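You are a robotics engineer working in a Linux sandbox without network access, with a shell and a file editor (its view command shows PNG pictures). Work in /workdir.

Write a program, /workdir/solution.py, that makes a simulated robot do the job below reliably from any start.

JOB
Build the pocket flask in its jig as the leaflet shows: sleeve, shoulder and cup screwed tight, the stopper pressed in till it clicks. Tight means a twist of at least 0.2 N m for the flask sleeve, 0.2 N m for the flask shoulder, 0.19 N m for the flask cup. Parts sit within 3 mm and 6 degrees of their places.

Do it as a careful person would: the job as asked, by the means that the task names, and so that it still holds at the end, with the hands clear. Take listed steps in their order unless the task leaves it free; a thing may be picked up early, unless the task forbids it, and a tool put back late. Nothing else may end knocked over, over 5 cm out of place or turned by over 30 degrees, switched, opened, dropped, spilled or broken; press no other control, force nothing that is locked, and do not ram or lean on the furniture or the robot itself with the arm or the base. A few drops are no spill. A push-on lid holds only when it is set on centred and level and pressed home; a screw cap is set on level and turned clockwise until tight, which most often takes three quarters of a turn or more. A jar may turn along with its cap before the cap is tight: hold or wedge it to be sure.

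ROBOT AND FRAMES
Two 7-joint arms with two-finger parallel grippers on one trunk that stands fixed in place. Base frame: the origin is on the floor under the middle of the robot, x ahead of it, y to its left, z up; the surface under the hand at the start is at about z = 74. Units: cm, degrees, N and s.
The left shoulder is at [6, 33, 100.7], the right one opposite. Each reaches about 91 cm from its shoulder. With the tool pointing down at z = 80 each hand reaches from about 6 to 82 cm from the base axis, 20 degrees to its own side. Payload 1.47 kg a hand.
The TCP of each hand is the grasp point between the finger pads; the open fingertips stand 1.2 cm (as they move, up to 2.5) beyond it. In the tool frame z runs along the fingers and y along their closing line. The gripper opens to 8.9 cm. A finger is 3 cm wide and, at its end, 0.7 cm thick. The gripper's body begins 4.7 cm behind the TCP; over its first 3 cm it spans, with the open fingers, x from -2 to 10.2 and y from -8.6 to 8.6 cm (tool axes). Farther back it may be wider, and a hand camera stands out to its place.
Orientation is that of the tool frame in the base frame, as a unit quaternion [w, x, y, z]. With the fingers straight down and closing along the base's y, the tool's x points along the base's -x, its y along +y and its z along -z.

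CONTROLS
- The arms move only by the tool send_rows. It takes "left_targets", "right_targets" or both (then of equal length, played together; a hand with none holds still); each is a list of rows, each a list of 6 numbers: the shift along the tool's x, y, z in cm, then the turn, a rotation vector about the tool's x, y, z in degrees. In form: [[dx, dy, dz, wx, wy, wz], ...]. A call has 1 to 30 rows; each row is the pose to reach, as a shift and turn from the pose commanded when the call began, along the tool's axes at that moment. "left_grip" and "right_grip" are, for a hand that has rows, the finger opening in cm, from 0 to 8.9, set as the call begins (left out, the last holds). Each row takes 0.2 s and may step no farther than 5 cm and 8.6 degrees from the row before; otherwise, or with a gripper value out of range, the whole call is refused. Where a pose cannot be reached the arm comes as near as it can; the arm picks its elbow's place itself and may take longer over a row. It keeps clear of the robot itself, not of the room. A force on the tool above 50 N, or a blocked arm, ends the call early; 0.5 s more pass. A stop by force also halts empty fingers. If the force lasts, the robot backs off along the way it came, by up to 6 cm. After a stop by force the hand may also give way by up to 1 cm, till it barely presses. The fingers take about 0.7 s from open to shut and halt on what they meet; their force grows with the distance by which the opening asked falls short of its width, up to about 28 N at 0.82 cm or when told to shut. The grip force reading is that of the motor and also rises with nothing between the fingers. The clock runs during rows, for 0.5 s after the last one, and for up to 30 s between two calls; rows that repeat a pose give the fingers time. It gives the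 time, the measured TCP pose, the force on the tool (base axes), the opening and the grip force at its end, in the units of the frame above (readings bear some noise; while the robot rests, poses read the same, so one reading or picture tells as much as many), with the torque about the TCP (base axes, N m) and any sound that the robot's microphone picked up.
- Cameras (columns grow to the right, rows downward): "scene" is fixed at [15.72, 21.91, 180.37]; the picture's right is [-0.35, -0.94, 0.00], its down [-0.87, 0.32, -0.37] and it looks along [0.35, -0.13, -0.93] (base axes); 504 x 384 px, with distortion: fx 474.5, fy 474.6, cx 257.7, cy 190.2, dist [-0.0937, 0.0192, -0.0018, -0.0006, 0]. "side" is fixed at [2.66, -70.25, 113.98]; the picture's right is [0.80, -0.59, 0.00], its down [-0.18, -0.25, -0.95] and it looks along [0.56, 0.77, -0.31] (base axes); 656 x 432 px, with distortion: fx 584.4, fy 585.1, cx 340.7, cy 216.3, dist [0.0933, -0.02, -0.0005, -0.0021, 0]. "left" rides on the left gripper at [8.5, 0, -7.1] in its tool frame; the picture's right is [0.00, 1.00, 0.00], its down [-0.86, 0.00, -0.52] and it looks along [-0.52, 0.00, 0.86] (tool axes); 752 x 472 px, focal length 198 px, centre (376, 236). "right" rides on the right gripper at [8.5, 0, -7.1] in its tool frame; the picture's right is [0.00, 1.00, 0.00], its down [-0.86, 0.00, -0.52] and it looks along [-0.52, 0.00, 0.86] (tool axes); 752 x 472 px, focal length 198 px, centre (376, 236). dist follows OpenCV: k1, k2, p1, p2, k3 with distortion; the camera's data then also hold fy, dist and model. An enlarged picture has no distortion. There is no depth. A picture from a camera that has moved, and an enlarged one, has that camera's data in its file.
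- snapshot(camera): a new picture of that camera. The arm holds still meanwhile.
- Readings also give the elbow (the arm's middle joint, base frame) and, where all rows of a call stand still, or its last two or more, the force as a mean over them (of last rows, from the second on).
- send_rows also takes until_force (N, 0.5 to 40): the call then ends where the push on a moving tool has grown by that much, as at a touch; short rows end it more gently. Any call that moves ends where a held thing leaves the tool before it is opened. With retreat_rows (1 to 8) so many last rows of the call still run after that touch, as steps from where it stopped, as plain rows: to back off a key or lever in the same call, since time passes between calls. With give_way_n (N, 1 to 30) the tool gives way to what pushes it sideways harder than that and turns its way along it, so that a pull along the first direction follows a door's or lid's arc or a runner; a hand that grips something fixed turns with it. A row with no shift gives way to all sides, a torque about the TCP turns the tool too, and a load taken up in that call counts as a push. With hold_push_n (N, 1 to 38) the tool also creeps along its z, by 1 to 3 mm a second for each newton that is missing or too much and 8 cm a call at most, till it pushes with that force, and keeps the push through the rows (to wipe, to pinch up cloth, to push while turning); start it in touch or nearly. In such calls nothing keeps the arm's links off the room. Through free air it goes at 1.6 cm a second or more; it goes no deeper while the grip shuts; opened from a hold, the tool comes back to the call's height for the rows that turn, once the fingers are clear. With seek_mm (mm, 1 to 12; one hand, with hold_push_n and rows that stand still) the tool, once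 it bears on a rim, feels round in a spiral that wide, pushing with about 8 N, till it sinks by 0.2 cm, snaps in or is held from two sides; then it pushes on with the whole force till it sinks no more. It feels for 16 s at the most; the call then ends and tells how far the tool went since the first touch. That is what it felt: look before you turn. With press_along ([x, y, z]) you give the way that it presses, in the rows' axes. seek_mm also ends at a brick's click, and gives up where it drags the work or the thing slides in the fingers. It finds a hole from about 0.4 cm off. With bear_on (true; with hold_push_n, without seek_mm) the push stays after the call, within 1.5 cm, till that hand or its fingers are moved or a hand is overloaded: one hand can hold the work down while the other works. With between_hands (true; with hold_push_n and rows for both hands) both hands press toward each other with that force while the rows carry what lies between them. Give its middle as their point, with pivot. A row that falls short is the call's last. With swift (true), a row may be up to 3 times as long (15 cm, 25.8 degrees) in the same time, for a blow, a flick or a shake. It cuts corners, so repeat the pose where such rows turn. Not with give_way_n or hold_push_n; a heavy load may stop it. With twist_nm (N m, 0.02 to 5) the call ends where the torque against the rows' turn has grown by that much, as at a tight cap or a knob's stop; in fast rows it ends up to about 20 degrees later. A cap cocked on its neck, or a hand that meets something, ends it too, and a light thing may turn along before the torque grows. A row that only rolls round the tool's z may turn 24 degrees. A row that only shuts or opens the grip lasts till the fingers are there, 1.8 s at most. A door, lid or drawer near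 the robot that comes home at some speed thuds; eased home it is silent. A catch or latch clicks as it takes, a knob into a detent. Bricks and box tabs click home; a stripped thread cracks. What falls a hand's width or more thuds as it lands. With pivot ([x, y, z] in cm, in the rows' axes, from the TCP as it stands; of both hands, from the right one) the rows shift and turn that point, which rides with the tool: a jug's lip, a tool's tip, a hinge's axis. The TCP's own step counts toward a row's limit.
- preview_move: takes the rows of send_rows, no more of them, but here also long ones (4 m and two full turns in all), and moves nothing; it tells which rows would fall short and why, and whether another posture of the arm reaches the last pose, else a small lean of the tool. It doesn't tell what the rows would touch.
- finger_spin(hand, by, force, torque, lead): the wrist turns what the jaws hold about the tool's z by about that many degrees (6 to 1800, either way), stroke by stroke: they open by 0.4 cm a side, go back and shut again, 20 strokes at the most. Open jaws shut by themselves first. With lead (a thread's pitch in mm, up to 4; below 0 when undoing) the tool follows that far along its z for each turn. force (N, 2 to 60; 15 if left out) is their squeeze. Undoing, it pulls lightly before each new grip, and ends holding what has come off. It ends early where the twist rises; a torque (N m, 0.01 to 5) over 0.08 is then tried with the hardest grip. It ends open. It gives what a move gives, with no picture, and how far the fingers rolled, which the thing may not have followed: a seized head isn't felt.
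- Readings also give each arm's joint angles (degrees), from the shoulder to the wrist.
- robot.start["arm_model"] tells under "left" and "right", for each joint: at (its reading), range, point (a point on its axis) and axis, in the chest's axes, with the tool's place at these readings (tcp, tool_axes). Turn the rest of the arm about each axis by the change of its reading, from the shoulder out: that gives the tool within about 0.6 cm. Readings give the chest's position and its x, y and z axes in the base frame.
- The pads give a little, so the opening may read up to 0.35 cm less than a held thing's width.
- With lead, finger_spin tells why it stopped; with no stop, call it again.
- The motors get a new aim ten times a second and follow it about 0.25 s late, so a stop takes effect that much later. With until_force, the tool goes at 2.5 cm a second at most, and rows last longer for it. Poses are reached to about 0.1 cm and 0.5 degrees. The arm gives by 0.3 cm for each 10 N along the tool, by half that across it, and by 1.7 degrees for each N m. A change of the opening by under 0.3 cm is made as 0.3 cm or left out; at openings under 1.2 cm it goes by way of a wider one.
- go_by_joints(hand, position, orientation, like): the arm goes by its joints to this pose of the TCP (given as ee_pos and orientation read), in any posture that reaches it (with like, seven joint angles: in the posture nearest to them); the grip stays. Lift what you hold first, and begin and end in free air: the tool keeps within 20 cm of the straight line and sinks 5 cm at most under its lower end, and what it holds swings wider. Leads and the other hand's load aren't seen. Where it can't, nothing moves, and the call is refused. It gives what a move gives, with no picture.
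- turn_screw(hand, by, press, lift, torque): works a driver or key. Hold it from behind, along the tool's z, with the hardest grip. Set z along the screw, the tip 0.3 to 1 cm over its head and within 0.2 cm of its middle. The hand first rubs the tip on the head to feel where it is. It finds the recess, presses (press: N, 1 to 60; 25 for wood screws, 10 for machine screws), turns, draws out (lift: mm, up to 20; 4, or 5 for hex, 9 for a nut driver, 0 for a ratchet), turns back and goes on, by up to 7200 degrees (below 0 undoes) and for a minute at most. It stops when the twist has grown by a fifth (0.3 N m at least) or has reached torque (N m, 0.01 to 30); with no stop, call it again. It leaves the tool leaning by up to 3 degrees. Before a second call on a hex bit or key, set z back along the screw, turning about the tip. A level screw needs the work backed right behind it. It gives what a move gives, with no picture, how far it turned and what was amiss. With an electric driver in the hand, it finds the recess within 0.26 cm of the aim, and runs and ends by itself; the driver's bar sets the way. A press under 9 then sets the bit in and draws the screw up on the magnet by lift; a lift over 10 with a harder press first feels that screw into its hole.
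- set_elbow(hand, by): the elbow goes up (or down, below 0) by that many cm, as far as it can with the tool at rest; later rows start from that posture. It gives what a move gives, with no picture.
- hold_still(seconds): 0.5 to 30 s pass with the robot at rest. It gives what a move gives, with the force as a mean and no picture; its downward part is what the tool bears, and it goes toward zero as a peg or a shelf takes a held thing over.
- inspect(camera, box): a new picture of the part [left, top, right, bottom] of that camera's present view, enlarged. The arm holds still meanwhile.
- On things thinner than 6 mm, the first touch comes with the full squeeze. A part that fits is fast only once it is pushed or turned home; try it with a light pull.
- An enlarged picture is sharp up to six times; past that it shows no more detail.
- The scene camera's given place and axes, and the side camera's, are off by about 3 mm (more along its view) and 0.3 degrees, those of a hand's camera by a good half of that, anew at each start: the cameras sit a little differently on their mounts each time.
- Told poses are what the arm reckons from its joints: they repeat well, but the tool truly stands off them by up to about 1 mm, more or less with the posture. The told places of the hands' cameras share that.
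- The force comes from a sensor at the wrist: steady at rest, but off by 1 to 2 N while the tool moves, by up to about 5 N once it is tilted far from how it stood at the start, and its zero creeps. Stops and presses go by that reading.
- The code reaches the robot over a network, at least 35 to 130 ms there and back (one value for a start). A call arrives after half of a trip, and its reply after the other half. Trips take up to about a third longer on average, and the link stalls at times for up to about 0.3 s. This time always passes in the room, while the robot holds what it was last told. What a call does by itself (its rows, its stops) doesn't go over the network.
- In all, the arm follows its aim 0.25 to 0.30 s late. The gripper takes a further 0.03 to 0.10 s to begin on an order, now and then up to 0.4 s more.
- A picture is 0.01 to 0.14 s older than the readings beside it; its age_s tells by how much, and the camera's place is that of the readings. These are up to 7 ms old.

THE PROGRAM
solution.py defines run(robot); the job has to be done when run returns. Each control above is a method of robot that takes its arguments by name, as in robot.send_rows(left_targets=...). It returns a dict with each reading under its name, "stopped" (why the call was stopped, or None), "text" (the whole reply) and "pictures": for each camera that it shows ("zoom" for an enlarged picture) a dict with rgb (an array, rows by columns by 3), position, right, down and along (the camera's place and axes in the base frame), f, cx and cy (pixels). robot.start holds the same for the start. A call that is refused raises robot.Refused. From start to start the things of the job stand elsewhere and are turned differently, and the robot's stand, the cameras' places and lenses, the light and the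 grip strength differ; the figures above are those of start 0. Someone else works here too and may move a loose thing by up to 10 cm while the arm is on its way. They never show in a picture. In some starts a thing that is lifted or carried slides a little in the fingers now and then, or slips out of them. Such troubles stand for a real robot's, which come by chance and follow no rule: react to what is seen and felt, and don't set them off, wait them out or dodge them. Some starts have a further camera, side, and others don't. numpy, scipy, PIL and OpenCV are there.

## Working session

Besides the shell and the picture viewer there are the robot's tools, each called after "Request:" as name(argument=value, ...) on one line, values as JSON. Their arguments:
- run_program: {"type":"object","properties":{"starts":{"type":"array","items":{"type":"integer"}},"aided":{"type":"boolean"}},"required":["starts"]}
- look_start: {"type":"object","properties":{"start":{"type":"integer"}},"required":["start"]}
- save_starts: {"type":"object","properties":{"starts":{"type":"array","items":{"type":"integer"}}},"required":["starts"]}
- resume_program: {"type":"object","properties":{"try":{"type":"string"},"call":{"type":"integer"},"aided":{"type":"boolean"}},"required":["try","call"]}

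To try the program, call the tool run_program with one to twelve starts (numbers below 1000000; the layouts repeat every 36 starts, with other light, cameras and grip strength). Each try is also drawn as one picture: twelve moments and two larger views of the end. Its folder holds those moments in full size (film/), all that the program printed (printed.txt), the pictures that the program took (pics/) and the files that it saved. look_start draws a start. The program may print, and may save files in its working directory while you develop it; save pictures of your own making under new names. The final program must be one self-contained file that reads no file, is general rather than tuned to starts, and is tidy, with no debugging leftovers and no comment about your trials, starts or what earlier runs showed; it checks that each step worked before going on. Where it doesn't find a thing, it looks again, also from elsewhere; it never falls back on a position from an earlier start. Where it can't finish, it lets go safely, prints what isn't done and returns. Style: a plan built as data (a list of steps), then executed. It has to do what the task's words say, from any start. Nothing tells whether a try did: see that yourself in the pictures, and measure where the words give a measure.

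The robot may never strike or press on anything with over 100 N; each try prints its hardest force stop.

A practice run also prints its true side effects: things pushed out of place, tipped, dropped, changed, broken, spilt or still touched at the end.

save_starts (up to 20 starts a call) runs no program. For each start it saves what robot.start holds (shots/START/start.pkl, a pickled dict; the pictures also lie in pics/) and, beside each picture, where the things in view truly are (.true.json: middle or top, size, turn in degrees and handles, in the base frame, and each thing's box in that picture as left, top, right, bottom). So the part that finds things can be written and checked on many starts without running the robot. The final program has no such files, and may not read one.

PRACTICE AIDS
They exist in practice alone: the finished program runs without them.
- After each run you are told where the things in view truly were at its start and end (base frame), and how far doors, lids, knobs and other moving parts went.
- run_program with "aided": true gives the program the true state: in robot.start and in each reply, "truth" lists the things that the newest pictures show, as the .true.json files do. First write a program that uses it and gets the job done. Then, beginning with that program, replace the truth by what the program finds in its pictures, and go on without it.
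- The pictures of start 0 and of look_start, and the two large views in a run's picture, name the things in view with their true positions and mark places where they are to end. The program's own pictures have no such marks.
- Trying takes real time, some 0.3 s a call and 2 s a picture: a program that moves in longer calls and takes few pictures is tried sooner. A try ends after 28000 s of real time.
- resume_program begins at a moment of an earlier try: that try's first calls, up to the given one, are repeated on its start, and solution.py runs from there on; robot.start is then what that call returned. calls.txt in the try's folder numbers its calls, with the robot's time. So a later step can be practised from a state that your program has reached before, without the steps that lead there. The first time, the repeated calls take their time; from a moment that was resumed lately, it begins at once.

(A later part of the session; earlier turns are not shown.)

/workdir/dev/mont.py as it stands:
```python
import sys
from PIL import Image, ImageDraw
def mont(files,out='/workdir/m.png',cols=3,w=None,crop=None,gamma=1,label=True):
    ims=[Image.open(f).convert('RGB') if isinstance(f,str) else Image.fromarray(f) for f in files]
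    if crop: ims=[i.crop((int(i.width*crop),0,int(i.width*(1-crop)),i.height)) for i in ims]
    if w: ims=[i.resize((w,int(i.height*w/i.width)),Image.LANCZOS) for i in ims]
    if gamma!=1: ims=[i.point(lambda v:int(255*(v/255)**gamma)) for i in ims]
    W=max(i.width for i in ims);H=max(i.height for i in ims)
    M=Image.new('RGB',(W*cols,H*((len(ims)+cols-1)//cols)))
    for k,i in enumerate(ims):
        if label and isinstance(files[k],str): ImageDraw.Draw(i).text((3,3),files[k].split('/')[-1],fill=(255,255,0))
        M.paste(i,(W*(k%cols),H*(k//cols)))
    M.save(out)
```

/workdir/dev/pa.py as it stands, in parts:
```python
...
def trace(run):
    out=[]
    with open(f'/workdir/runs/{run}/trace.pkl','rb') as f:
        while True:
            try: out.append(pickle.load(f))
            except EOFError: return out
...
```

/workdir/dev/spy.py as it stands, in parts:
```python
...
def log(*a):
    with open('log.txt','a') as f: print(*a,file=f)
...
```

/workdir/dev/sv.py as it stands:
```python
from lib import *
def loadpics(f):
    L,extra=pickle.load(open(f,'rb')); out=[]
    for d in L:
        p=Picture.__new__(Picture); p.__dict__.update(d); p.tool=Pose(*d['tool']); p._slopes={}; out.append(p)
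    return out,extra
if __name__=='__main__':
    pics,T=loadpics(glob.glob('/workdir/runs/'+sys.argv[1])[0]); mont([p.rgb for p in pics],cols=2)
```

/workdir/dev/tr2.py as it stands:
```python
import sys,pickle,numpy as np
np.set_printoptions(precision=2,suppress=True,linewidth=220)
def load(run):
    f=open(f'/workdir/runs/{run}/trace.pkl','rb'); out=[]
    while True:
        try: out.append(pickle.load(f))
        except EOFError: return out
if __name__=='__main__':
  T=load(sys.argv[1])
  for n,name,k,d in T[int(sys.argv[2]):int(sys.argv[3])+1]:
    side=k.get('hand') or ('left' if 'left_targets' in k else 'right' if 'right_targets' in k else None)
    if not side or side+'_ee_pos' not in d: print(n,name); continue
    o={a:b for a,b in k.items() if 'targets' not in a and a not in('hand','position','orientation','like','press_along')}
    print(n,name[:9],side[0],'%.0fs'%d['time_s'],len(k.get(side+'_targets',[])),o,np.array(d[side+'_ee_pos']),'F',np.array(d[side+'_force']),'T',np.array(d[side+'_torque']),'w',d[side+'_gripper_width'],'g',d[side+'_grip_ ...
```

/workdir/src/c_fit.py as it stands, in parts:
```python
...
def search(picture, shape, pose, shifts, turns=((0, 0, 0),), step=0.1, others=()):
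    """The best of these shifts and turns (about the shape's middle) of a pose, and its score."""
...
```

```bash
cd /workdir; cat src/g_ways.py; cat dev/spy.py dev/hooks.py dev/mock.py dev/r1.py dev/r2.py dev/res.py
```

```text
# ---------------------------------------------------------------- choosing how to take and set a part

SIGHT = 5.5                 # how far the hand stands aside so that its camera sees what is under it
NEVER = 100.0               # the cost of a stance that cannot be taken


@cache
def fallen_hold(part, lean):
    """Where the fingertips go on a short part that is to be rolled over, as (ahead, up), and how well they hold there.

    Their pads have to bear on its widest band while their corners keep off the bench, before and after."""
    across, _, along = turn(-lean * Y).T * [[1], [1], [-1]]
    tips = grid((X, 2, 0.05), (Z, 5, 0.05))
    widest = [z for r, z in part.section if r > part.radius - 0.05]
    beyond = tips[:, None] - np.outer(np.linspace(min(widest), max(widest), 9), Z)
    inside = np.min([beyond @ along, 2.5 - beyond @ along, 1.5 - np.abs(beyond @ across)], axis=0)
    corners = tips + np.array([1.5 * across, -1.5 * across])[:, None]
    off_end = corners[..., 2] if abs(lean) < 90 else part.height - corners[..., 2]
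    off_side = part.radius - np.sign(lean) * corners[..., 0] + 2 * (part.flat and abs(lean) > 90)
    hold = np.sqrt(np.clip(inside / 0.8, 0, 1)).mean(1) * (np.minimum(off_end, off_side).min(0) > 0.15)
    return tips[hold.argmax(), ::2], hold.max()


@dataclass(eq=False)
class Step:
    part: Shape
    mark: Shape             # what it is centred on
    seat: float             # height of its underside over the bench when it is home
    hold: float             # height on it at which the fingers take it
    twist: float = 0.0      # it is screwed on this tight
    pressed: bool = False   # it is pressed in till it clicks
    early: float = 0.0      # it is let go, or meets its thread, this far above its seat
    soft: bool = False      # it squashes in the grip and slides out at a touch
    wall: float = 0.0       # it is taken by its wall, so that it stays round; the fingers then stand this far apart
    slack: float = 0.27     # how far above its seat it may seem to be and still count as home
    way_round: float = None  # heading of its x axis, where that matters
    most_lean: float = 30   # with the hand leaning further, its camera would not see enough of it
    fallen: bool = False    # it is short and has to be rolled over

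    @property
    def width(self):
        return self.wall or 2 * self.part.radius

    @property
    def offset(self):
        """How far the middle between the fingers lies from the part's axis."""
        return self.part.radius - self.width / 2

    def stance(self, pose, yaw, lean):
        """Where the hand stands to hold the part at this pose; lean is its tilt when the part is upright."""
        toward_camera = turn(yaw * Z) @ -X
        stance = Stance(np.zeros(3), yaw, wrap(lean + np.degrees(np.arctan2(-pose.axis @ toward_camera, pose.axis[2]))))
        if self.part.long:
            ahead, height, beyond = 0.0, self.hold, 0.8
        elif self.fallen:
            (ahead, height), beyond = fallen_hold(self.part, round(lean))[0], 0.0
        else:
            ahead, height, beyond = 0.0, self.hold + 1.1 * abs(np.sin(np.radians(lean))), 0.0
        tips = pose([0, 0, height]) + ahead * np.cross(pose.axis, stance.pose.R[:, 1])
        return stance.shifted(tips + stance.pose.R @ [0, self.offset, beyond - tip_reach(self.width)])

    def leans(self, pose):
        """The leans with which the part may be taken from this pose."""
        if pose.axis[2] > 0.7:
            return [lean for lean in (0, 8, -8, 15, -15, 22, -22, 30) if lean <= self.most_lean]
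        if self.part.long:
            return [sign * lean for sign in (1, -1) for lean in range(45, 121, 10)]
        if lies(pose):
            return [-89, -75, -62, -41, -34, 48, 55, 62, 75, 89]
        return [180, 165, 155, 147, 140, -135, -125, -116]


@dataclass
class Way:
    """One way to carry a part from where it is to a goal."""
    cost: float
    arm: Arm = None
    lean: float = 0.0
    pick_yaw: float = 0.0
    put_yaw: float = 0.0
    goal: Pose = None


def yaws_for(pose, lean, level=0.7):
    """The yaws at which the fingers close across the part's axis; all, if that stands at least so level."""
    return np.array([heading(pose.axis) + 180 * (lean > 0)]) if abs(pose.axis[2]) < level else np.arange(0, 360, 10.0)


def aside(stance):
    """The stance, moved so that the camera is nearer to being over where the fingers were."""
    return stance.shifted(turn(stance.yaw * Z) @ X * SIGHT)


def stance_costs(bench, arm, stances, opening, skip, lift):
    """What it costs to work at each of these stances and to rise from it by lift."""
    strain = np.array([max(arm.strain(Stance(stance.p + rise * Z, stance.yaw, share * stance.tilt))
                           for rise, share in [(0, 1), (lift, 1)] + [(lift, 0.5)] * int(abs(stance.tilt) > 45))
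                       if bench.within(arm, stance.p) and -70 < stance.tilt < 86 else 1 for stance in stances])
    costs, able = np.full(len(stances), NEVER), [stances[k] for k in np.flatnonzero(strain < 1)]
    if able:
        room = bench.room([stance.pose for stance in able], hand_balls(opening), skip)
        failures = np.array([sum(np.linalg.norm(stance.p - other.p) < 2 and abs(wrap(stance.yaw - other.yaw, 180)) < 25
                                 for other in bench.shunned) for stance in able])
        costs[strain < 1] = 6 * np.maximum(1.3 - room, 0) ** 2 + 2 * failures + NEVER * (room < 0.05)
    return costs + 2 * strain ** 2


def pick_costs(bench, arm, step, pose, lean):
    """The yaws at which the part may be taken from this pose, and what each costs."""
    yaws = yaws_for(pose, lean)
    picks = [step.stance(pose, yaw, lean) for yaw in yaws]
    costs = stance_costs(bench, arm, picks, step.width + 1.6, bench.stack if bench.on_jig(step.part) else [step.part], 5)
    costs += [8 * abs(pick.pose.R[:, 1] @ pose.axis) + 0.01 * np.linalg.norm(pose.p - arm.shoulder) for pick in picks]
    if step.fallen:
        costs += np.interp(fallen_hold(step.part, lean)[1], [0.1, 0.2, 0.6], [20, 2, 0])
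    if step.way_round is not None:
        costs += NEVER * (np.abs(wrap(yaws - heading(pose.R[:, 0]), 180)) > 35)
    return yaws, costs


def choose_way(bench, arms, step, goals, skip=(), lift=5.0):
    """The best way to bring the part to one of the goals; it costs NEVER if there is none."""
    pose, best = bench.things[step.part], Way(NEVER)
    rate = 0.08 if bench.stands(step.part) else 0.02    # the cost of a degree of tilt
    for arm, lean in product(arms, step.leans(pose)):
        yaws, first = pick_costs(bench, arm, step, pose, lean)
        first += [rate * abs(step.stance(pose, yaw, lean).tilt) for yaw in yaws]
        ends = [(yaw, goal) for goal in goals for yaw in yaws_for(goal, lean, level=0.99)]
        if first.min() >= best.cost or not ends:
            continue
        puts = [step.stance(goal, yaw, lean) for yaw, goal in ends]
        second = stance_costs(bench, arm, puts, step.width + 1, [step.part, *skip], lift) + [rate * abs(put.tilt) for put in puts]
        turned = wrap(np.array([put.yaw for put in puts]) - yaws[:, None])
        costs = first[:, None] + second + 0.002 * np.abs(turned)
        if step.way_round is not None:
            costs += NEVER * (np.abs(wrap(turned + heading(pose.R[:, 0]) - step.way_round)) > 5)
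        i, j = np.unravel_index(costs.argmin(), costs.shape)
        if costs[i, j] < best.cost:
            best = Way(costs[i, j], arm, lean, yaws[i], *ends[j])
    return best


def way_home(bench, arms, step):
    goal = Pose(bench.things[JIG]([0, 0, step.seat]))
    return choose_way(bench, arms, step, [goal], bench.stack, bench.top + 1.7 - goal.p[2])


def easiest(bench, arms, stances, opening, skip=(), extra=0.0):
    """The cost, the arm and the stance that are the least trouble."""
    costs = np.array([stance_costs(bench, arm, stances, opening, skip, 0) + extra for arm in arms])
    i, j = np.unravel_index(costs.argmin(), costs.shape)
    return costs[i, j], arms[i], stances[j]


def easiest_view(bench, arms, point, side=None):
    """The same for a look at a point from above, with the camera toward the given side of it."""
    views = list(product(range(0, 360, 15), (0, -15), (7, 11)))
    extra = np.array([abs(tilt) / 15 + (above - 7) / 4 + (side is not None and (wrap(yaw + 180 - heading(side)) / 20) ** 2)
                      for yaw, tilt, above in views])
    return easiest(bench, arms, [Stance(point + above * Z, yaw, tilt) for yaw, tilt, above in views], 8.9, extra=extra)


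def free_spots(bench, arms, part, here, radius, count=5):
    """A few bare places near here, within easy reach, where a part may be put that takes up this radius."""
    jig = bench.things[JIG].p
    places = jig + grid((X, 19, 2), (Y, 42, 2))
    free = np.min([shape.distance(pose.inverse(places + Z)) for shape, pose in bench.things.items() if shape is not part]
                  + [bench.from_plates(places[None])[0], np.linalg.norm(places - jig, axis=1) - 11,
                     bench.wall - 10 - places[:, 1]], axis=0)
    reach = np.min([np.linalg.norm((places - arm.shoulder)[:, :2], axis=1) for arm in arms], axis=0)
    cost = (np.maximum(radius + 3 - free, 0) + 0.03 * np.linalg.norm(places - here, axis=1)
            + 0.3 * np.maximum(np.abs(reach - 50) - 7, 0) + NEVER * (free < radius + 0.7))
    spots = []
    for k in np.argsort(cost):
        if len(spots) < count and all(np.linalg.norm(places[k] - spot) > 7 for spot in spots):
            spots.append(places[k])
    return spots


def way_to_right(bench, arms, step):
    """A way to stand a part up on the bench, or to let it go so that it topples upright, else to bring it nearer to that."""
    part, pose, best = step.part, bench.things[step.part], Way(NEVER)
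    # each stage: what is added to the cost, the part's tilt, the height it is let go at, the leans it is taken with next
    if part.long:
        stages = [(0, 0, 0, ()), (3, 90, 0, ())]
    elif lies(pose):
        stages = [(0, 0, 0, ()), (1.5, 24, 0, ()), (12, part.lying, 0, (75,))]
    elif part.flat:
        stages = [(0, 67, 1.0, ()), (1.5, 67, 2.2, ()), (12, 180, 0, (140, -116))]
    else:
        stages = [(0, part.lying, 0, (75,)), (12, 180, 0, (147, -125))]
    for extra, tilt, height, leans in stages:
        if best.cost < extra + 2:
            break
        goals = []
        for spot in free_spots(bench, arms, part, part.spot(pose), np.hypot(part.radius, part.height / 2 * bool(tilt)), 12):
            arm = min(arms, key=lambda arm: np.linalg.norm(arm.shoulder - spot))
            for swing in [55] if part.long or tilt % 180 == 0 else range(0, 360, 15):
                goal = resting(part, spot + height * Z, heading(spot - arm.shoulder) - swing * arm.sign, tilt)
                if min([pick_costs(bench, arm, step, goal, lean)[1].min() for lean in leans], default=0) < 4:
                    goals.append(goal)
        way = choose_way(bench, arms, step, goals)
        best = min(best, replace(way, cost=way.cost + extra), key=lambda way: way.cost)
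    return best


def spots_beside(bench, arms, part, margin=0.0):
    """Poses on the bench to which a part that stands may be moved."""
    pose = bench.things[part]
    return [Pose(spot, upright(pose)) for spot in free_spots(bench, arms, part, pose.p, part.radius + margin)]


def way_in_time(bench, arms, step, before):
    """The way home as it will be once the steps before are done, or a way to move the part now if that is easier."""
    later = bench.having({done.part: Pose(bench.things[JIG]([0, 0, done.seat])) for done in before})
    home = replace(way_home(later, arms, step), arm=None)
    if home.cost < 4:
        return home
    way = choose_way(bench, arms, step, [goal for goal in spots_beside(bench, arms, step.part)
                                         if way_home(later.having({step.part: goal}), arms, step).cost < 4])
    return way if way.cost + 2 < home.cost else home


def in_the_way(bench, part, steps, plan_way):
    """The step of the neighbour without which plan_way(bench) would be much easier, or None."""
    middle = part.middle(bench.things[part])
    costs = [(plan_way(bench.without(step.part)).cost, step) for step in steps
             if step.part is not part and bench.stands(step.part)
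             and step.part.distance(bench.things[step.part].inverse(middle)) < 10]
    cost, step = min(costs, key=lambda entry: entry[0], default=(NEVER, None))
    return step if cost + 4 < plan_way(bench).cost else None


def way_back(bench, arm, step, pose):
    """A way to set a part that is held at this pose down on the bench, upright, lying or on its head as it is."""
    part, now, ways = step.part, arm.stance, []
    lean = now.tilt - step.stance(pose, now.yaw, 0).tilt
    for spot in free_spots(bench, [arm], part, pose.p, np.hypot(part.radius, part.height / 2 * lies(pose))):
        goal = resting(part, spot, heading(pose.axis), part.lying if lies(pose) else 180 * (pose.axis[2] < 0))
        cost, _, stance = easiest(bench, [arm], [step.stance(goal, yaw, lean) for yaw in yaws_for(goal, lean)], step.width + 1.2)
        ways.append(Way(cost, arm, lean, now.yaw, stance.yaw, goal))
    return min(ways, key=lambda way: way.cost)


import pickle, time
np.set_printoptions(precision=3,suppress=True,linewidth=220)
def log(*a):
    with open('log.txt','a') as f: print(*a,file=f)
class Spy:
    def __init__(s,robot):
        s._r=robot; s.Refused=robot.Refused; s.start=robot.start; s.n=0; s.k=0; s.truth={}
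        s._keep('start',{},robot.start)
    def _keep(s,name,k,r):
        d={a:b for a,b in r.items() if a!='pictures'}
        d['pictures']={c:{a:b for a,b in p.items() if a!='rgb'} for c,p in r.get('pictures',{}).items()}
        for t in r.get('truth') or []: s.truth[t['name']]=t
        with open('trace.pkl','ab') as f: pickle.dump((s.n,name,k,d),f)
    def __getattr__(s,name):
        def call(**k):
            r=getattr(s._r,name)(**k); s.n+=1; s._keep(name,k,r); return r
        return call
from PIL import Image
_refine=refine; _kept=[0]; _spy=[None]
def refine(pictures,shape,pose,slides,pivots=(),others=(),reach=0.14):
    f=_refine(pictures,shape,pose,slides,pivots,others,reach)
    import sys; who=sys._getframe(1).f_code.co_name
    if _spy[0] is not None and who!='_quiet' and not who.startswith(('find','<','survey','verify')):
        pic=pictures[0]; _kept[0]+=1; nm='k%03d_%03d_%s_%s'%(_kept[0],_spy[0].n,shape.name.replace(' ','_').replace("'",''),who)
        log('    fit',nm,'moved',f.pose.p-pose.p,'tilt %.1f yaw %.1f match %.2f'%(angle_between(f.pose.axis,pose.axis),heading(f.pose.R[:,0]),f.match))
        N=[(a.name,b.p,b.R) for a,b in [(shape,f.pose)]+list(others)]
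        pickle.dump((pic.rgb if not getattr(pic,'_saved',None) else pic._saved,{k:(v if k!='tool' else (v.p,v.R)) for k,v in pic.__dict__.items() if k not in('rgb','_slopes')},N),open(nm+'.pkl','wb'))
        if not getattr(pic,'_saved',None): pic._saved=nm+'.pkl'
    return f
def _note(s,*a): log(' [%d %.0fs]'%(s.robot.n,max(x.reading['time_s'] for x in s.arms)),*a)
Builder.note=_note
def _peek(s,step,tag):
    if not s.robot.truth: return
    S=step.part; c=s.jig([0,0,step.seat+S.height/2]); rad=max(4,S.height/2+2)
    sc=s.robot.start['pictures'].get('side')
    if sc is None: s.robot.snapshot(camera='scene')
    else:
        d=c-sc['position']; z=d@sc['along']; x=d@sc['right']/z; y=d@sc['down']/z; r2=x*x+y*y; k=1+sc['dist'][0]*r2+sc['dist'][1]*r2*r2
        u=sc['cx']+sc['f']*x*k; v=sc['cy']+sc['f']*y*k; hh=max(36,sc['f']*rad/z); W,H=sc['rgb'].shape[1::-1]; hw=hh*W/H
        u=np.clip(u,hw,W-hw); v=np.clip(v,hh,H-hh)
        z=s.robot.inspect(camera='side',box=[int(u-hw),int(v-hh),int(u+hw),int(v+hh)])['pictures']['zoom']
        Image.fromarray(z['rgb']).save('side_%03d_%s_%s.png'%(s.robot.n,S.name.split()[-1],tag))
    t=s.robot.truth[S.name if S is not LINER else 'slim glass liner']
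    s.note('TRUTH',tag,S.name,t['centre'],t['yaw'],'tilt',t['tilt'],t['foot_top_z'])
Builder.peek=_peek
def tpose(S,t):
    c=np.array(t['centre'])
    if S is RING: return Pose(np.r_[c[:2]+[0,1.05],75.95],turn(t['yaw']*Z))
    if t['tilt']>45:
        R=turn((t['yaw']+90*(S is LINER))*Z)@turn(90*Y); return Pose(np.r_[c[:2],74+S.radius]-R[:,2]*S.height/2,R)
    return Pose(np.r_[c[:2],t['foot_top_z'][0]],turn((t['yaw']+30*(S is FOOT))*Z))
def true_bench(T,J=None):
    T['glass liner']=T['slim glass liner']
    if J is None: J=np.r_[np.array(T['carrying ring']['centre'][:2])+[-6.05,24.6],74]
    th={JIG:Pose(J),STAND:Pose(J+[5,16.3,0])}
    for st in PLAN: th[st.part]=tpose(st.part,T[st.part.name])
    m=np.ones(CELLS.shape[:2],np.uint8); d=CELLS-J
    for x0,x1,y0,y1 in((-5.7,5.7,-5.7,5.7),(1,9,12.3,20.3),(2,10,-30,-12),(-95,-24,-95,95)): m[(d[...,0]>x0)&(d[...,0]<x1)&(d[...,1]>y0)&(d[...,1]<y1)]=0
    f=(ndimage.distance_transform_edt(m)*CELL).astype(np.float32)
    return Bench(th,J[1]+54,J[1]-49,J[0]+21,f)
def keep(name,pics,extra=None):
    pickle.dump(([{k:(v if k!='tool' else (v.p,v.R)) for k,v in p.__dict__.items() if k!='_slopes'} for p in pics],extra),open(name+'.pkl','wb'))
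# ideal robot with stubbed sight: exercises the logic and watches elbows, wrists and clearances
import sys,os,pickle,json,glob,time,numpy as np
_d='/tmp/mock'+os.environ.get('MK',''); os.makedirs(_d,exist_ok=True); os.chdir(_d)
G={}; exec(compile(open('/workdir/solution.py').read(),'solution.py','exec'),G); globals().update({k:v for k,v in G.items() if k[0]!='_'})
def truth(s):
    T={}
    for f in sorted(glob.glob(f'/workdir/shots/{s}/pics/*.true.json')):
        for t in json.load(open(f))['things']: T[t['name']]=t
    return T
class Mock:
    class Refused(Exception): pass
    def __init__(s,n):
        s.start=pickle.load(open(f'/workdir/shots/{n}/start.pkl','rb')); s.T=truth(n); s.start['truth']=list(s.T.values()); s.r={k:v for k,v in s.start.items() if k!='pictures'}
        s.arm={h:Arm(s,h) for h in('left','right')}; s.pose={h:a.pose for h,a in s.arm.items()}; s.j={h:np.array(s.start[h+'_joint angles']) for h in s.arm}
        s.rows=0; s.swings=0; s.worst=dict(elbow=-99,q6=99,margin=99,miss=0,gap=99); s.where={}; s.n=0
        s.wall=s.T['carrying ring']['centre'][1]+24.6+54
    def out(s,**k):
        s.n+=1
        for h,p in s.pose.items():
            x,y,z,w=Rotation.from_matrix(p.R).as_quat(); s.r[h+'_ee_pos']=p.p.tolist(); s.r[h+'_orientation']=[w,x,y,z]; s.r[h+'_joint angles']=s.j[h].tolist()
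        return {**s.r,'stopped':None,**k}
    def bad(s,key,v,sign):
        if sign*v>sign*s.worst[key]:
            s.worst[key]=round(float(v),1); f=sys._getframe(2); names=[]
            while f:
                if f.f_code.co_filename=='solution.py' and f.f_code.co_name not in('call','send','follow','move','run','build','fit'): names.append(f.f_code.co_name)
                if 'step' in f.f_locals and hasattr(f.f_locals['step'],'part'): part=f.f_locals['step'].part.name.split()[-1]; names.append('') if 0 else None; s.part=part
                f=f.f_back
            s.where[key]=getattr(s,'part','')+':'+'/'.join(names[:2])
    def send_rows(s,**k):
        h='left' if 'left_targets' in k else 'right'; p0=s.pose[h]; rows=k[h+'_targets']; assert 1<=len(rows)<=30; last=p0; c=s.arm[h].chain
        o='right' if h=='left' else 'left'
        for r in rows:
            p=p0@Pose(np.array(r[:3]),turn(r[3:])); d=last.inverse@p
            assert np.linalg.norm(d.p)<=5 and np.linalg.norm(Rotation.from_matrix(d.R).as_rotvec(degrees=True))<=8.6,('row too long',d.p)
            last=p; j=s.j[h]=c.track(s.j[h],p); t,pts,_=c.forward(j); s.rows+=1
            if h=='left': s.bad('elbow',pts[3][1]-s.wall,1)
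            s.bad('q6',abs(j[5]),-1); s.bad('margin',np.minimum(j-c.range[:,0],c.range[:,1]-j).min(),-1); s.bad('miss',np.linalg.norm(t.p-p.p),1)
            A=p(HB[:,:3]); B=s.pose[o](HB[:,:3]); s.bad('gap',(np.linalg.norm(A[:,None]-B,axis=-1)-HB[:,3]-HB[:,3:]).min(),-1)
        s.pose[h]=last
        if h+'_grip' in k:
            g=k[h+'_grip']; s.r[h+'_gripper_width']=g+.9 if all(np.allclose(r,0,atol=1e-6) for r in rows) and g<s.r[h+'_gripper_width']-2 else g
        return s.out(**({'heard':'snap'} if k.get('hold_push_n',0)>20 else {}))
    def go_by_joints(s,hand,position,orientation,like=None):
        w,x,y,z=orientation; s.pose[hand]=Pose(np.array(position),Rotation.from_quat([x,y,z,w]).as_matrix()); s.j[hand]=s.arm[hand].chain.track(np.array(like,float),s.pose[hand]); s.swings+=1; return s.out()
    def finger_spin(s,hand,**k): return s.out(**{'stopped':'the twist at the wrist rose','fingers rolled':530})
    def shot(s,h):
        if h not in s.pose: return dict(rgb=np.zeros((8,8,3),np.uint8))
        A=CAMERA_AXES@s.pose[h].R.T; return dict(rgb=np.zeros((472,752,3),np.uint8),right=A[0],down=A[1],along=A[2],f=198,cx=376,cy=236)
    def snapshot(s,camera): return {'pictures':{camera:s.shot(camera)}}
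    def inspect(s,camera,box): assert 0<=box[0]<box[2]<=752 and 0<=box[1]<box[3]<=472,box; return {'pictures':{'zoom':s.shot(camera)}}
HB=hand_balls(6)[::12]; HB=np.r_[HB,hand_balls(6)[-5:]]
G['search']=lambda picture,shape,pose,*a,**k:(pose,1.); G['refine']=lambda pictures,shape,pose,*a,**k:Fit(pose,1.); G['keep']=lambda *a:None
if os.path.exists('/workdir/dev/mock_extra.py'): exec(open('/workdir/dev/mock_extra.py').read())
for n in map(int,sys.argv[1:]):
    open('log.txt','w'); m=Mock(n); t=time.time(); G['run'](m)
    print(n,'calls',m.n,'rows',m.rows,'swings',m.swings,'%.0fs'%(time.time()-t),' '.join(f'{k} {v}({m.where[k]})' if {'elbow':v>-13,'q6':v<12,'margin':v<5,'miss':v>.3,'gap':v<4}[k] else '' for k,v in m.worst.items()),open('log.txt').read().split('\n')[-2][:80],flush=True)
from lib import *
exec(open('/workdir/dev/hooks.py').read().split('def tpose')[1].join(['def tpose','']).split('def keep')[0])
class Rb: pass
def setup(n,built=0):
    r=Rb(); r.start=pickle.load(open(f'/workdir/shots/{n}/start.pkl','rb')); arms=[Arm(r,'left'),Arm(r,'right')]
    b=true_bench(truth(n)); arms[0].outermost=b.wall-13.5
    for st in PLAN[:built]: b.things[st.part]=Pose(b.things[JIG].p+st.seat*Z)
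    return b,arms
if __name__=='__main__':
    b,arms=setup(0); b=Bench({JIG:Pose(np.array([200,0,74.]))}); arm=arms[1]
    for k in (4,6,7):
        st=replace(PLAN[k],fallen=True); S=st.part
        for tilt,leans in ((180,(143,155,-106,-115)),(65,(143,155,-106,-115)),(108,(76,68,-38,-30,155)),(0,(76,68,-38,-30))):
            if (tilt==65)!=S.flat and tilt!=180: continue
            for lean in leans:
                pose=resting(S,np.array([50,-15,74.]),0,tilt); s=st.stance(pose,yaws_for(pose,lean)[0],lean)
                room=b.room([s.pose],hand_balls(st.width+1.6))[0]
                ok=[y for y in range(0,360,30) if max(arm.strain(Stance(s.p+r*Z,y,s.tilt*sh)) for r,sh in [(0,1),(5,1)]+[(5,.5)]*int(abs(s.tilt)>45))<1]
                print(S.name[-6:],'tilt',tilt,'lean',lean,'tool tilt %.0f room %.2f'%(s.tilt,room),ok)
from r1 import *
rng=np.random.default_rng(int(sys.argv[1]))
for n in map(int,sys.argv[2:]):
  out=[]
  for k,tilt in ((0,180),(1,90),(4,180),(6,180),(7,180),(9,180),(10,180),(11,180)):
    b,arms=setup(n,k); S=PLAN[k].part; st=replace(PLAN[k],wall=0.,fallen=True); b.things[S]=resting(S,S.spot(b.things[S]),rng.uniform(0,360),tilt); txt=''; t0=time.time()
    for i in range(4):
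        w=way_to_right(b,arms,st)
        if not w.arm: txt+=' NONE'; break
        t=angle_between(w.goal.axis,Z); txt+=' %.0f@%d>%.0f'%(w.cost,w.lean,t); b.things[S]=w.goal
        if t<70: break
    out.append(S.name.split()[-1][:4]+txt)
  print(n,' | '.join(out),'%.0fs'%(time.time()-t0),flush=True)
# usage: res.py RUN  -> prints a preamble that lets a resumed program build a Builder
import sys
from tr2 import load
d=load(sys.argv[1])[0][3]
print('ARM_MODEL=%r'%d['arm_model'])
print('''
def resumed(robot,J,mounts,built):
    r=_spy[0]=Spy(robot); r.start=dict(robot.start); r.start['arm_model']=ARM_MODEL; r.start.setdefault('pictures',{})
    s=Builder(r); J=np.array(J,float); s.bench=Bench({JIG:Pose(J)},J[1]+54,J[1]-49,J[0]+21)
    for a,m in zip(s.arms,mounts): a.axis=J; a.mount=CAMERA_AT+m
    for st in PLAN[:built]: s.bench.things[st.part]=Pose(J+st.seat*Z); s.built.append(st.part)
    return s
def tru(s,name,tag=''):
    s.robot.snapshot(camera='scene'); t=s.robot.truth[name]; s.note('T',tag,t['centre'],'tilt',t['tilt'],t['size'])
''')
```

```bash
cd /workdir; ls runs | awk -F_ '{print $1}' | uniq -c | tail -8; python3 - <<'E'
import glob,re,collections
D=collections.defaultdict(list)
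for f in sorted(glob.glob('runs/02[0-3]_*/log.txt')):
    last=None
    for l in open(f):
        m=re.search(r'\] way (.*?) (left|right)',l)
        if m: last=m.group(1)
        m=re.search(r'\] check \[(.*?)\] ([\d.]+) ([\d.]+)',l)
        if m: D[last].append(m.group(3))
for k,v in D.items(): print(k,' '.join(sorted(v)[:14]),'..',sorted(v)[len(v)//2],len(v))
E
```

```text
     10 018
      6 019
      1 020
      1 021
      1 022
      8 023
      6 024
      1 025
flask foot 0.17 0.17 0.22 0.29 0.84 0.86 0.88 0.89 0.9 0.9 0.91 0.93 .. 0.88 12
foot spring 0.86 0.88 0.89 0.89 0.89 0.9 0.92 0.94 .. 0.89 8
liner cushion 0.67 0.91 0.93 0.94 0.95 0.95 0.96 0.97 .. 0.95 8
glass liner 0.09 0.3 0.78 0.82 0.82 0.82 0.84 0.86 0.89 .. 0.82 9
spacer ring 0.75 0.78 0.78 0.79 0.8 0.81 0.82 .. 0.79 7
flask sleeve 0.82 0.82 0.84 0.85 0.87 0.88 0.89 .. 0.85 7
neck seal 0.47 0.47 0.47 0.49 0.5 0.63 0.79 0.87 0.88 0.88 0.89 0.89 0.9 0.9 .. 0.88 17
flask shoulder 0.24 0.26 0.79 0.79 0.8 0.81 0.81 0.81 0.86 .. 0.8 9
carrying ring 0.66 0.66 0.69 0.72 0.74 0.75 0.77 .. 0.72 7
flask stopper 0.36 0.36 0.39 0.39 0.4 0.43 0.47 0.51 0.88 0.88 0.89 0.91 0.91 0.93 .. 0.51 14
inner beaker 0.85 0.86 0.89 0.95 0.96 0.99 .. 0.95 6
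flask cup 0.8 0.85 0.86 0.87 0.91 0.96 .. 0.87 6
```

```bash
cd /workdir; for r in runs/023_*; do echo $r; grep -h "TROUBLE" $r/log.txt | cut -c1-150; done; cat dev/mock_extra.py; cat dev/sl.py; cat dev/pa.py; cat dev/sk2.py
```

```text
runs/023_start109
 [207 583s] TROUBLE neck seal it sits askew
 [242 668s] TROUBLE flask shoulder stopped in row 5 (right hand): the held thing left the tool; the commanded pose is now the measured one
runs/023_start110
 [43 72s] TROUBLE flask foot row 1 steps farther than a row can; nothing moved
 [46 76s] TROUBLE flask foot row 1 steps farther than a row can; nothing moved
 [49 80s] TROUBLE flask foot row 1 steps farther than a row can; nothing moved
 [52 83s] TROUBLE flask foot row 1 steps farther than a row can; nothing moved
 [55 86s] TROUBLE flask foot row 1 steps farther than a row can; nothing moved
 [284 690s] TROUBLE neck seal it sits askew
runs/023_start119
 [63 182s] TROUBLE flask foot stopped in row 5 (right hand): the held thing left the tool; the commanded pose is now the measured one
 [130 379s] TROUBLE flask foot it does not show between the fingers
 [317 887s] TROUBLE neck seal it does not show between the fingers
 [358 993s] TROUBLE neck seal it does not show on the jig
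runs/023_start120
runs/023_start131
 [98 266s] TROUBLE liner cushion stopped in row 7 (left hand): the held thing left the tool; the commanded pose is now the measured one
 [108 303s] TROUBLE liner cushion the fingers do not hold it as meant
 [114 317s] TROUBLE liner cushion the fingers do not hold it as meant
 [120 331s] TROUBLE liner cushion the fingers do not hold it as meant
 [127 355s] TROUBLE liner cushion the fingers do not hold it as meant
 [134 380s] TROUBLE liner cushion the fingers do not hold it as meant
 [141 400s] TROUBLE liner cushion the fingers do not hold it as meant
 [147 416s] TROUBLE liner cushion the fingers do not hold it as meant
runs/023_start137
 [43 74s] TROUBLE flask foot row 1 steps farther than a row can; nothing moved
 [46 77s] TROUBLE flask foot row 1 steps farther than a row can; nothing moved
 [49 80s] TROUBLE flask foot row 1 steps farther than a row can; nothing moved
 [52 86s] TROUBLE flask foot row 1 steps farther than a row can; nothing moved
 [165 362s] TROUBLE glass liner stopped in row 5 (left hand): the held thing left the tool; the commanded pose is now the measured one
 [348 891s] TROUBLE flask stopper stopped in row 13 (right hand): the held thing left the tool; the commanded pose is now the measured one
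 [392 997s] TROUBLE flask stopper the flask stopper is not where it was seen
 [428 1074s] TROUBLE flask stopper the flask stopper is not where it was seen
 [465 1152s] TROUBLE flask stopper the flask stopper is not where it was seen
 [498 1213s] TROUBLE flask stopper the flask stopper does not show
 [538 1311s] TROUBLE flask stopper the flask stopper does not show
 [580 1412s] TROUBLE flask stopper the flask stopper does not show
 [619 1507s] TROUBLE flask stopper the flask stopper does not show
runs/023_start138
 [194 524s] TROUBLE neck seal it sits askew
runs/023_start141
 [40 103s] TROUBLE flask foot the flask sleeve is not where it was seen
 [263 686s] TROUBLE neck seal it sits askew
def _rb(pics,known,wanted=None,doubted=()):
    b=true_bench(dict(m.T)); b.things.update(known); return b
G['_read']=_rb
from tr2 import *
import glob,os
for f in sorted(glob.glob('/workdir/runs/*/trace.pkl')):
    run=f.split('/')[-2]
    try: T=load(run)
    except Exception as e: continue
    for i,(n,name,k,d) in enumerate(T):
        if d.get('stopped') and 'left the tool' in d['stopped']:
            side='left' if 'left hand' in d['stopped'] else 'right'
            j=i-1
            while j>0 and side+'_grip' not in T[j][2]: j-=1
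            g=T[j][3]
            print(run,n,d['stopped'][:20],'grip at',np.array(g[side+'_ee_pos']).round(1),'w',g[side+'_gripper_width'],'dt %.1f'%(d['time_s']-g['time_s']),'now',np.array(d[side+'_ee_pos']).round(1),d.get('heard'),'calls',i-j)
from sv import *
from PIL import Image
from functools import lru_cache
@lru_cache
def trace(run):
    out=[]
    with open(f'/workdir/runs/{run}/trace.pkl','rb') as f:
        while True:
            try: out.append(pickle.load(f))
            except EOFError: return out
def picat(run,n,mount=CAMERA_AT):
    T=trace(run); e=T[n]; side=e[2]['camera']; shot=dict(list(e[3]['pictures'].values())[0])
    k=sum(1 for x in T[1:n+1] if x[3]['pictures']); fs=sorted(glob.glob(f'/workdir/runs/{run}/pics/*.png'),key=lambda f:int(os.path.basename(f).split('_')[0]))
    for f in fs:
        j=json.load(open(f[:-4]+'.json'))
        if np.allclose(j['position'],shot['position'],atol=.011) and abs(j['cx']-shot['cx'])<.2 and abs(j['f']-shot['f'])<.2: break
    else: raise KeyError(n)
    shot['rgb']=np.array(Image.open(f).convert('RGB')); r=[x for x in T[:n+1] if side+'_ee_pos' in x[3]][-1][3]
    return Picture(shot,r[side+'_ee_pos'],r[side+'_gripper_width'],mount)
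if __name__=='__main__':
    mont([picat(sys.argv[1],int(n)).rgb[36:436,176:576] for n in sys.argv[2:]],cols=4)
from sk import *
ims=[]
for pat in sys.argv[1:]:
    for f in sorted(glob.glob('/workdir/runs/'+pat)):
        p,items=lk(f); a=draw(p,items[:1]); b=draw(p,[]); a[:,376:]=b[:,376:]; im=np.ascontiguousarray(a[:,126:626]); cv2.putText(im,f.split('/')[-2][9:]+' '+f.split('/')[-1][:-4],(4,16),0,.5,(255,255,0),1); ims.append(im)
mont(ims,cols=3)
```

```bash
cd /workdir; for r in runs/023_start{109,110,119,120,137,138,141}; do echo $r; grep -h "carrying" $r/log.txt | grep -v "^    [a-z]*\[" | cut -c1-150 | grep -v SURVEY | sed 's/    fit k[0-9]*_//'; done
```

```text
runs/023_start109
 [307 883s] way carrying ring right [  3.223  15.    250.    250.   ] [66.496  3.956 91.9  ]
311_carrying_ring_sight_loose moved [-0.011 -0.035  0.   ] tilt 0.0 yaw -89.5 match 0.89
317_carrying_ring_sight_held moved [-0.     0.007  0.001] tilt 0.0 yaw -89.4 match 0.86
323_carrying_ring_sight_on_jig moved [-0.016 -0.008  0.019] tilt 0.1 yaw -89.8 match 0.66
 [324 920s] TRUTH after carrying ring [66.5, 2.9, 92.1] -90.0 tilt 0 [91.8, 92.4]
354_carrying_ring_sight_mark moved [ 0.003 -0.031  0.   ] tilt 0.0 yaw -90.0 match 0.83
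370_carrying_ring_sight_mark moved [ 0.032 -0.026  0.   ] tilt 0.0 yaw -90.0 match 0.78
runs/023_start110
 [327 808s] way carrying ring right [  0.963   0.    120.    120.   ] [66.51 -6.02 91.9 ]
330_carrying_ring_sight_loose moved [-0.048  0.003  0.   ] tilt 0.0 yaw -91.7 match 0.88
336_carrying_ring_sight_held moved [-0.024  0.006  0.002] tilt 0.0 yaw -89.8 match 0.78
342_carrying_ring_sight_on_jig moved [ 0.061 -0.1    0.124] tilt 2.0 yaw -89.3 match 0.72
 [343 840s] TRUTH after carrying ring [66.5, -7.0, 92.1] -90.0 tilt 0 [91.8, 92.4]
371_carrying_ring_sight_mark moved [-0.018  0.013  0.   ] tilt 0.0 yaw -90.0 match 0.77
387_carrying_ring_sight_mark moved [-0.018 -0.021  0.   ] tilt 0.0 yaw -90.0 match 0.75
runs/023_start119
 [426 1188s] way carrying ring right [  0.589   0.    110.    110.   ] [51.528  4.011 91.9  ]
429_carrying_ring_sight_loose moved [ 0.019 -0.041  0.   ] tilt 0.0 yaw -89.9 match 0.89
435_carrying_ring_sight_held moved [ 0.043 -0.048  0.03 ] tilt 0.0 yaw -90.2 match 0.91
441_carrying_ring_sight_on_jig moved [-0.012  0.013 -0.025] tilt 0.3 yaw -90.5 match 0.75
 [442 1220s] TRUTH after carrying ring [51.5, 3.0, 92.1] -91.0 tilt 0 [91.8, 92.4]
470_carrying_ring_sight_mark moved [-0.016 -0.005  0.   ] tilt 0.0 yaw -90.0 match 0.76
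486_carrying_ring_sight_mark moved [ 0.026 -0.001  0.   ] tilt 0.0 yaw -90.0 match 0.83
runs/023_start120
 [215 612s] way carrying ring right [ 0.587  0.    90.    90.   ] [51.536  3.944 91.9  ]
219_carrying_ring_sight_loose moved [ 0.012 -0.029  0.   ] tilt 0.0 yaw -91.0 match 0.91
225_carrying_ring_sight_held moved [ 0.008 -0.044  0.025] tilt 0.0 yaw -91.4 match 0.89
234_carrying_ring_sight_held moved [0.01  0.011 0.007] tilt 0.0 yaw -91.4 match 0.25
234_carrying_ring_sight_held moved [-0.025 -0.347  0.32 ] tilt 2.9 yaw -90.9 match 0.72
240_carrying_ring_sight_on_jig moved [-0.007 -0.016  0.014] tilt 0.2 yaw -90.8 match 0.66
 [241 682s] TRUTH after carrying ring [51.4, 2.9, 92.1] -98.0 tilt 0 [91.8, 92.4]
269_carrying_ring_sight_mark moved [ 0.002 -0.023  0.   ] tilt 0.0 yaw -90.0 match 0.84
285_carrying_ring_sight_mark moved [0.032 0.031 0.   ] tilt 0.0 yaw -90.0 match 0.73
runs/023_start137
 [324 834s] way carrying ring right [  1.995   8.    240.    240.   ] [66.502 -1.031 91.9  ]
327_carrying_ring_sight_loose moved [ 0.031 -0.037  0.   ] tilt 0.0 yaw -91.2 match 0.87
333_carrying_ring_sight_held moved [0.008 0.024 0.026] tilt 0.0 yaw -91.2 match 0.80
339_carrying_ring_sight_on_jig moved [-0.005  0.04  -0.003] tilt 0.4 yaw -90.0 match 0.69
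 [340 866s] TRUTH after carrying ring [66.5, -2.1, 92.1] -89.0 tilt 0 [91.8, 92.4]
runs/023_start138
 [244 671s] way carrying ring right [  1.938   8.    240.    240.   ] [56.542 14.019 91.9  ]
248_carrying_ring_sight_loose moved [ 0.023 -0.035  0.   ] tilt 0.0 yaw -89.5 match 0.89
254_carrying_ring_sight_held moved [0.017 0.023 0.01 ] tilt 0.0 yaw -89.8 match 0.83
260_carrying_ring_sight_on_jig moved [0.049 0.082 0.14 ] tilt 3.1 yaw -90.6 match 0.77
 [261 707s] TRUTH after carrying ring [56.4, 12.9, 92.1] -90.0 tilt 0 [91.8, 92.4]
290_carrying_ring_sight_mark moved [-0.027 -0.021  0.   ] tilt 0.0 yaw -90.0 match 0.87
307_carrying_ring_sight_mark moved [-0.01  -0.018  0.   ] tilt 0.0 yaw -90.0 match 0.65
runs/023_start141
 [313 840s] way carrying ring right [  2.011   8.    240.    240.   ] [66.521 -0.993 91.9  ]
316_carrying_ring_sight_loose moved [-0.012  0.024  0.   ] tilt 0.0 yaw -91.6 match 0.87
322_carrying_ring_sight_held moved [-0.002  0.033  0.009] tilt 0.0 yaw -92.1 match 0.87
328_carrying_ring_sight_on_jig moved [-0.023 -0.024 -0.074] tilt 0.4 yaw -89.1 match 0.74
 [329 873s] TRUTH after carrying ring [66.5, -2.0, 92.1] -88.0 tilt 0 [91.8, 92.4]
357_carrying_ring_sight_mark moved [ 0.003 -0.005  0.   ] tilt 0.0 yaw -90.0 match 0.72
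373_carrying_ring_sight_mark moved [-0.04   0.009  0.   ] tilt 0.0 yaw -90.0 match 0.67
```

```bash
cd /workdir/dev; cat sk.py; cat lib.py | head -30; python3 sk2.py '023_start120/k*_234_carrying*' '023_start120/k*_240_carrying*' '023_start109/k*_323_carrying*' '023_start110/k*_342_carrying*' '023_start141/k*_328_carrying*'
```

```text
import sys
from lib import *
def lk(f):
    p,items=loadkeep(f)
    if isinstance(p.rgb,str): p.rgb=pickle.load(open(os.path.join(os.path.dirname(f),p.rgb),'rb'))[0]
    return p,items
if __name__=='__main__':
    ims=[]
    for pat in sys.argv[1:]:
        for f in sorted(glob.glob('/workdir/runs/'+pat)):
            p,items=lk(f); im=draw(p,items[:1]); cv2.putText(im,f.split('/')[-2][4:]+' '+f.split('/')[-1][:-4],(4,16),0,.55,(255,255,0),1); ims.append(im)
    mont(ims,cols=2)
import sys,pickle,json,glob,os,time
for _f in sorted(glob.glob('/workdir/src/[a-y]_*.py')): exec(compile(open(_f).read(),_f,'exec'),globals())
from mont import mont
np.set_printoptions(precision=3,suppress=True,linewidth=200)
def draw(pic,items,gamma=0.75,k=1):
    im=(255*(pic.rgb/255.)**gamma).astype(np.uint8)
    if k!=1: im=cv2.resize(im,None,fx=k,fy=k,interpolation=cv2.INTER_CUBIC)
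    for shape,pose in items:
        pts,_=pic.outline(shape,pose)
        for u in pic.project(pose(pts)): cv2.circle(im,tuple(np.round(((u+.5)*k-.5)*16).astype(int)),12,(255,0,255),-1,cv2.LINE_AA,4)
    return im
def loadpkl(f,opening=8.9):
    z=pickle.load(open(f,'rb')); A=np.array([z['right'],z['down'],z['along']])
    return Picture(z,z['position']-A.T@CAMERA_AXES@CAMERA_AT,opening)
def truth(s):
    T={}
    for f in sorted(glob.glob(f'/workdir/shots/{s}/pics/*.true.json')):
        for t in json.load(open(f))['things']: T[t['name']]=t
    T['glass liner']=T['slim glass liner']
    return T
def loadkeep(f):
    rgb,d,items=pickle.load(open(f,'rb'))
    p=Picture.__new__(Picture); p.__dict__.update(d); p.rgb=rgb; p.tool=Pose(*d['tool']); p._slopes={}
    N={v.name:v for v in globals().values() if isinstance(v,Shape)}
    return p,[(N[n],Pose(a,b)) for n,a,b in items]
```

View /workdir/m.png

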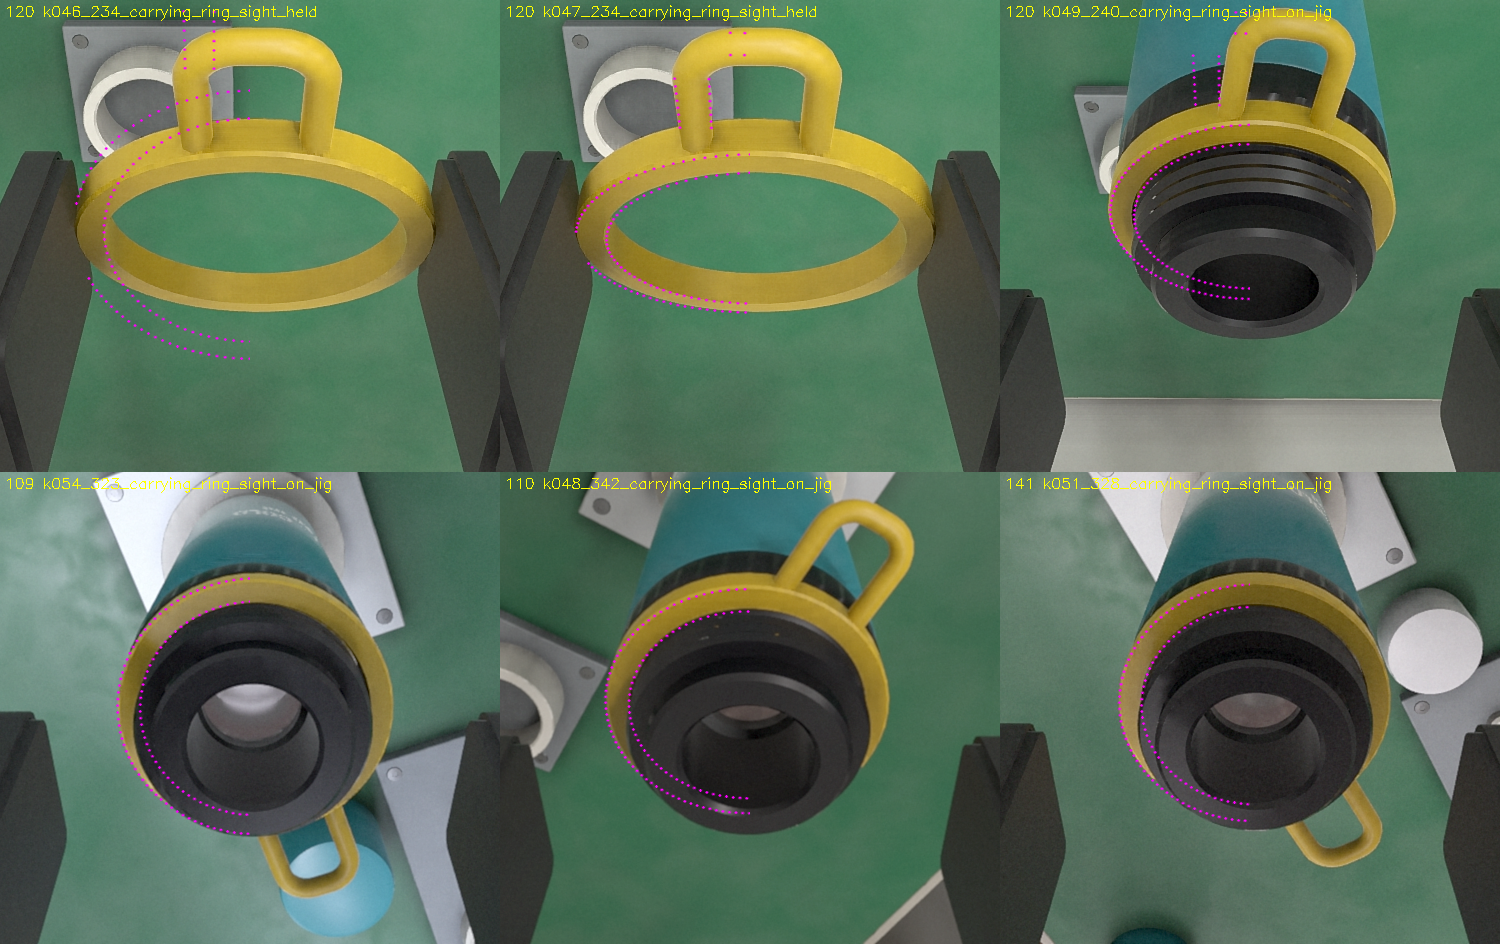

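```bash
cd /workdir; ls runs/023_start120 | grep -v "^k0\|^side_" ; python3 - <<'E'
import pickle,glob
for f in sorted(glob.glob('runs/01[5-9]_*/trace.pkl')+glob.glob('runs/023_*/trace.pkl')):
    ys=[]
    with open(f,'rb') as h:
        while True:
            try: n,name,k,d=pickle.load(h)
            except EOFError: break
            T={t['name']:t for t in d.get('truth') or []}
            if 'carrying ring' in T and T['carrying ring']['centre'][2]>91 and T['carrying ring']['centre'][2]<92.3:
                y=T['carrying ring']['yaw']
                if not ys or ys[-1][1]!=y: ys.append((n,y))
    print(f.split('/')[1],ys)
E
```

```text
calls.txt
film
film.png
log.txt
pics
printed.txt
solution.py
survey034.pkl
trace.pkl
015_start10 []
015_start16 []
015_start4 []
015_start7 []
016_start10 [(338, -89.0), (355, -88.0), (390, -86.0), (392, -87.0), (398, -88.0)]
016_start16 [(225, -90.0), (286, -91.0), (288, -93.0), (290, -89.0), (292, -93.0)]
016_start4 [(210, -89.0), (263, -88.0)]
016_start7 []
017_start10 []
017_start16 []
017_start7 []
018_start37 []
018_start38 []
018_start48 []
018_start57 []
018_start59 []
018_start60 []
018_start62 []
018_start65 []
018_start69 []
018_start71 []
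019_start101 []
019_start105 []
019_start73 []
019_start74 []
019_start84 []
019_start95 []
023_start109 [(320, -91.0), (321, -90.0), (338, -91.0), (339, -90.0), (357, -91.0), (379, -92.0)]
023_start110 [(339, -90.0)]
023_start119 [(438, -90.0), (439, -91.0), (489, -92.0)]
023_start120 [(237, -98.0), (288, -102.0)]
023_start131 []
023_start137 [(336, -89.0)]
023_start138 [(257, -90.0), (316, -92.0)]
023_start141 [(325, -88.0), (381, -89.0)]
```

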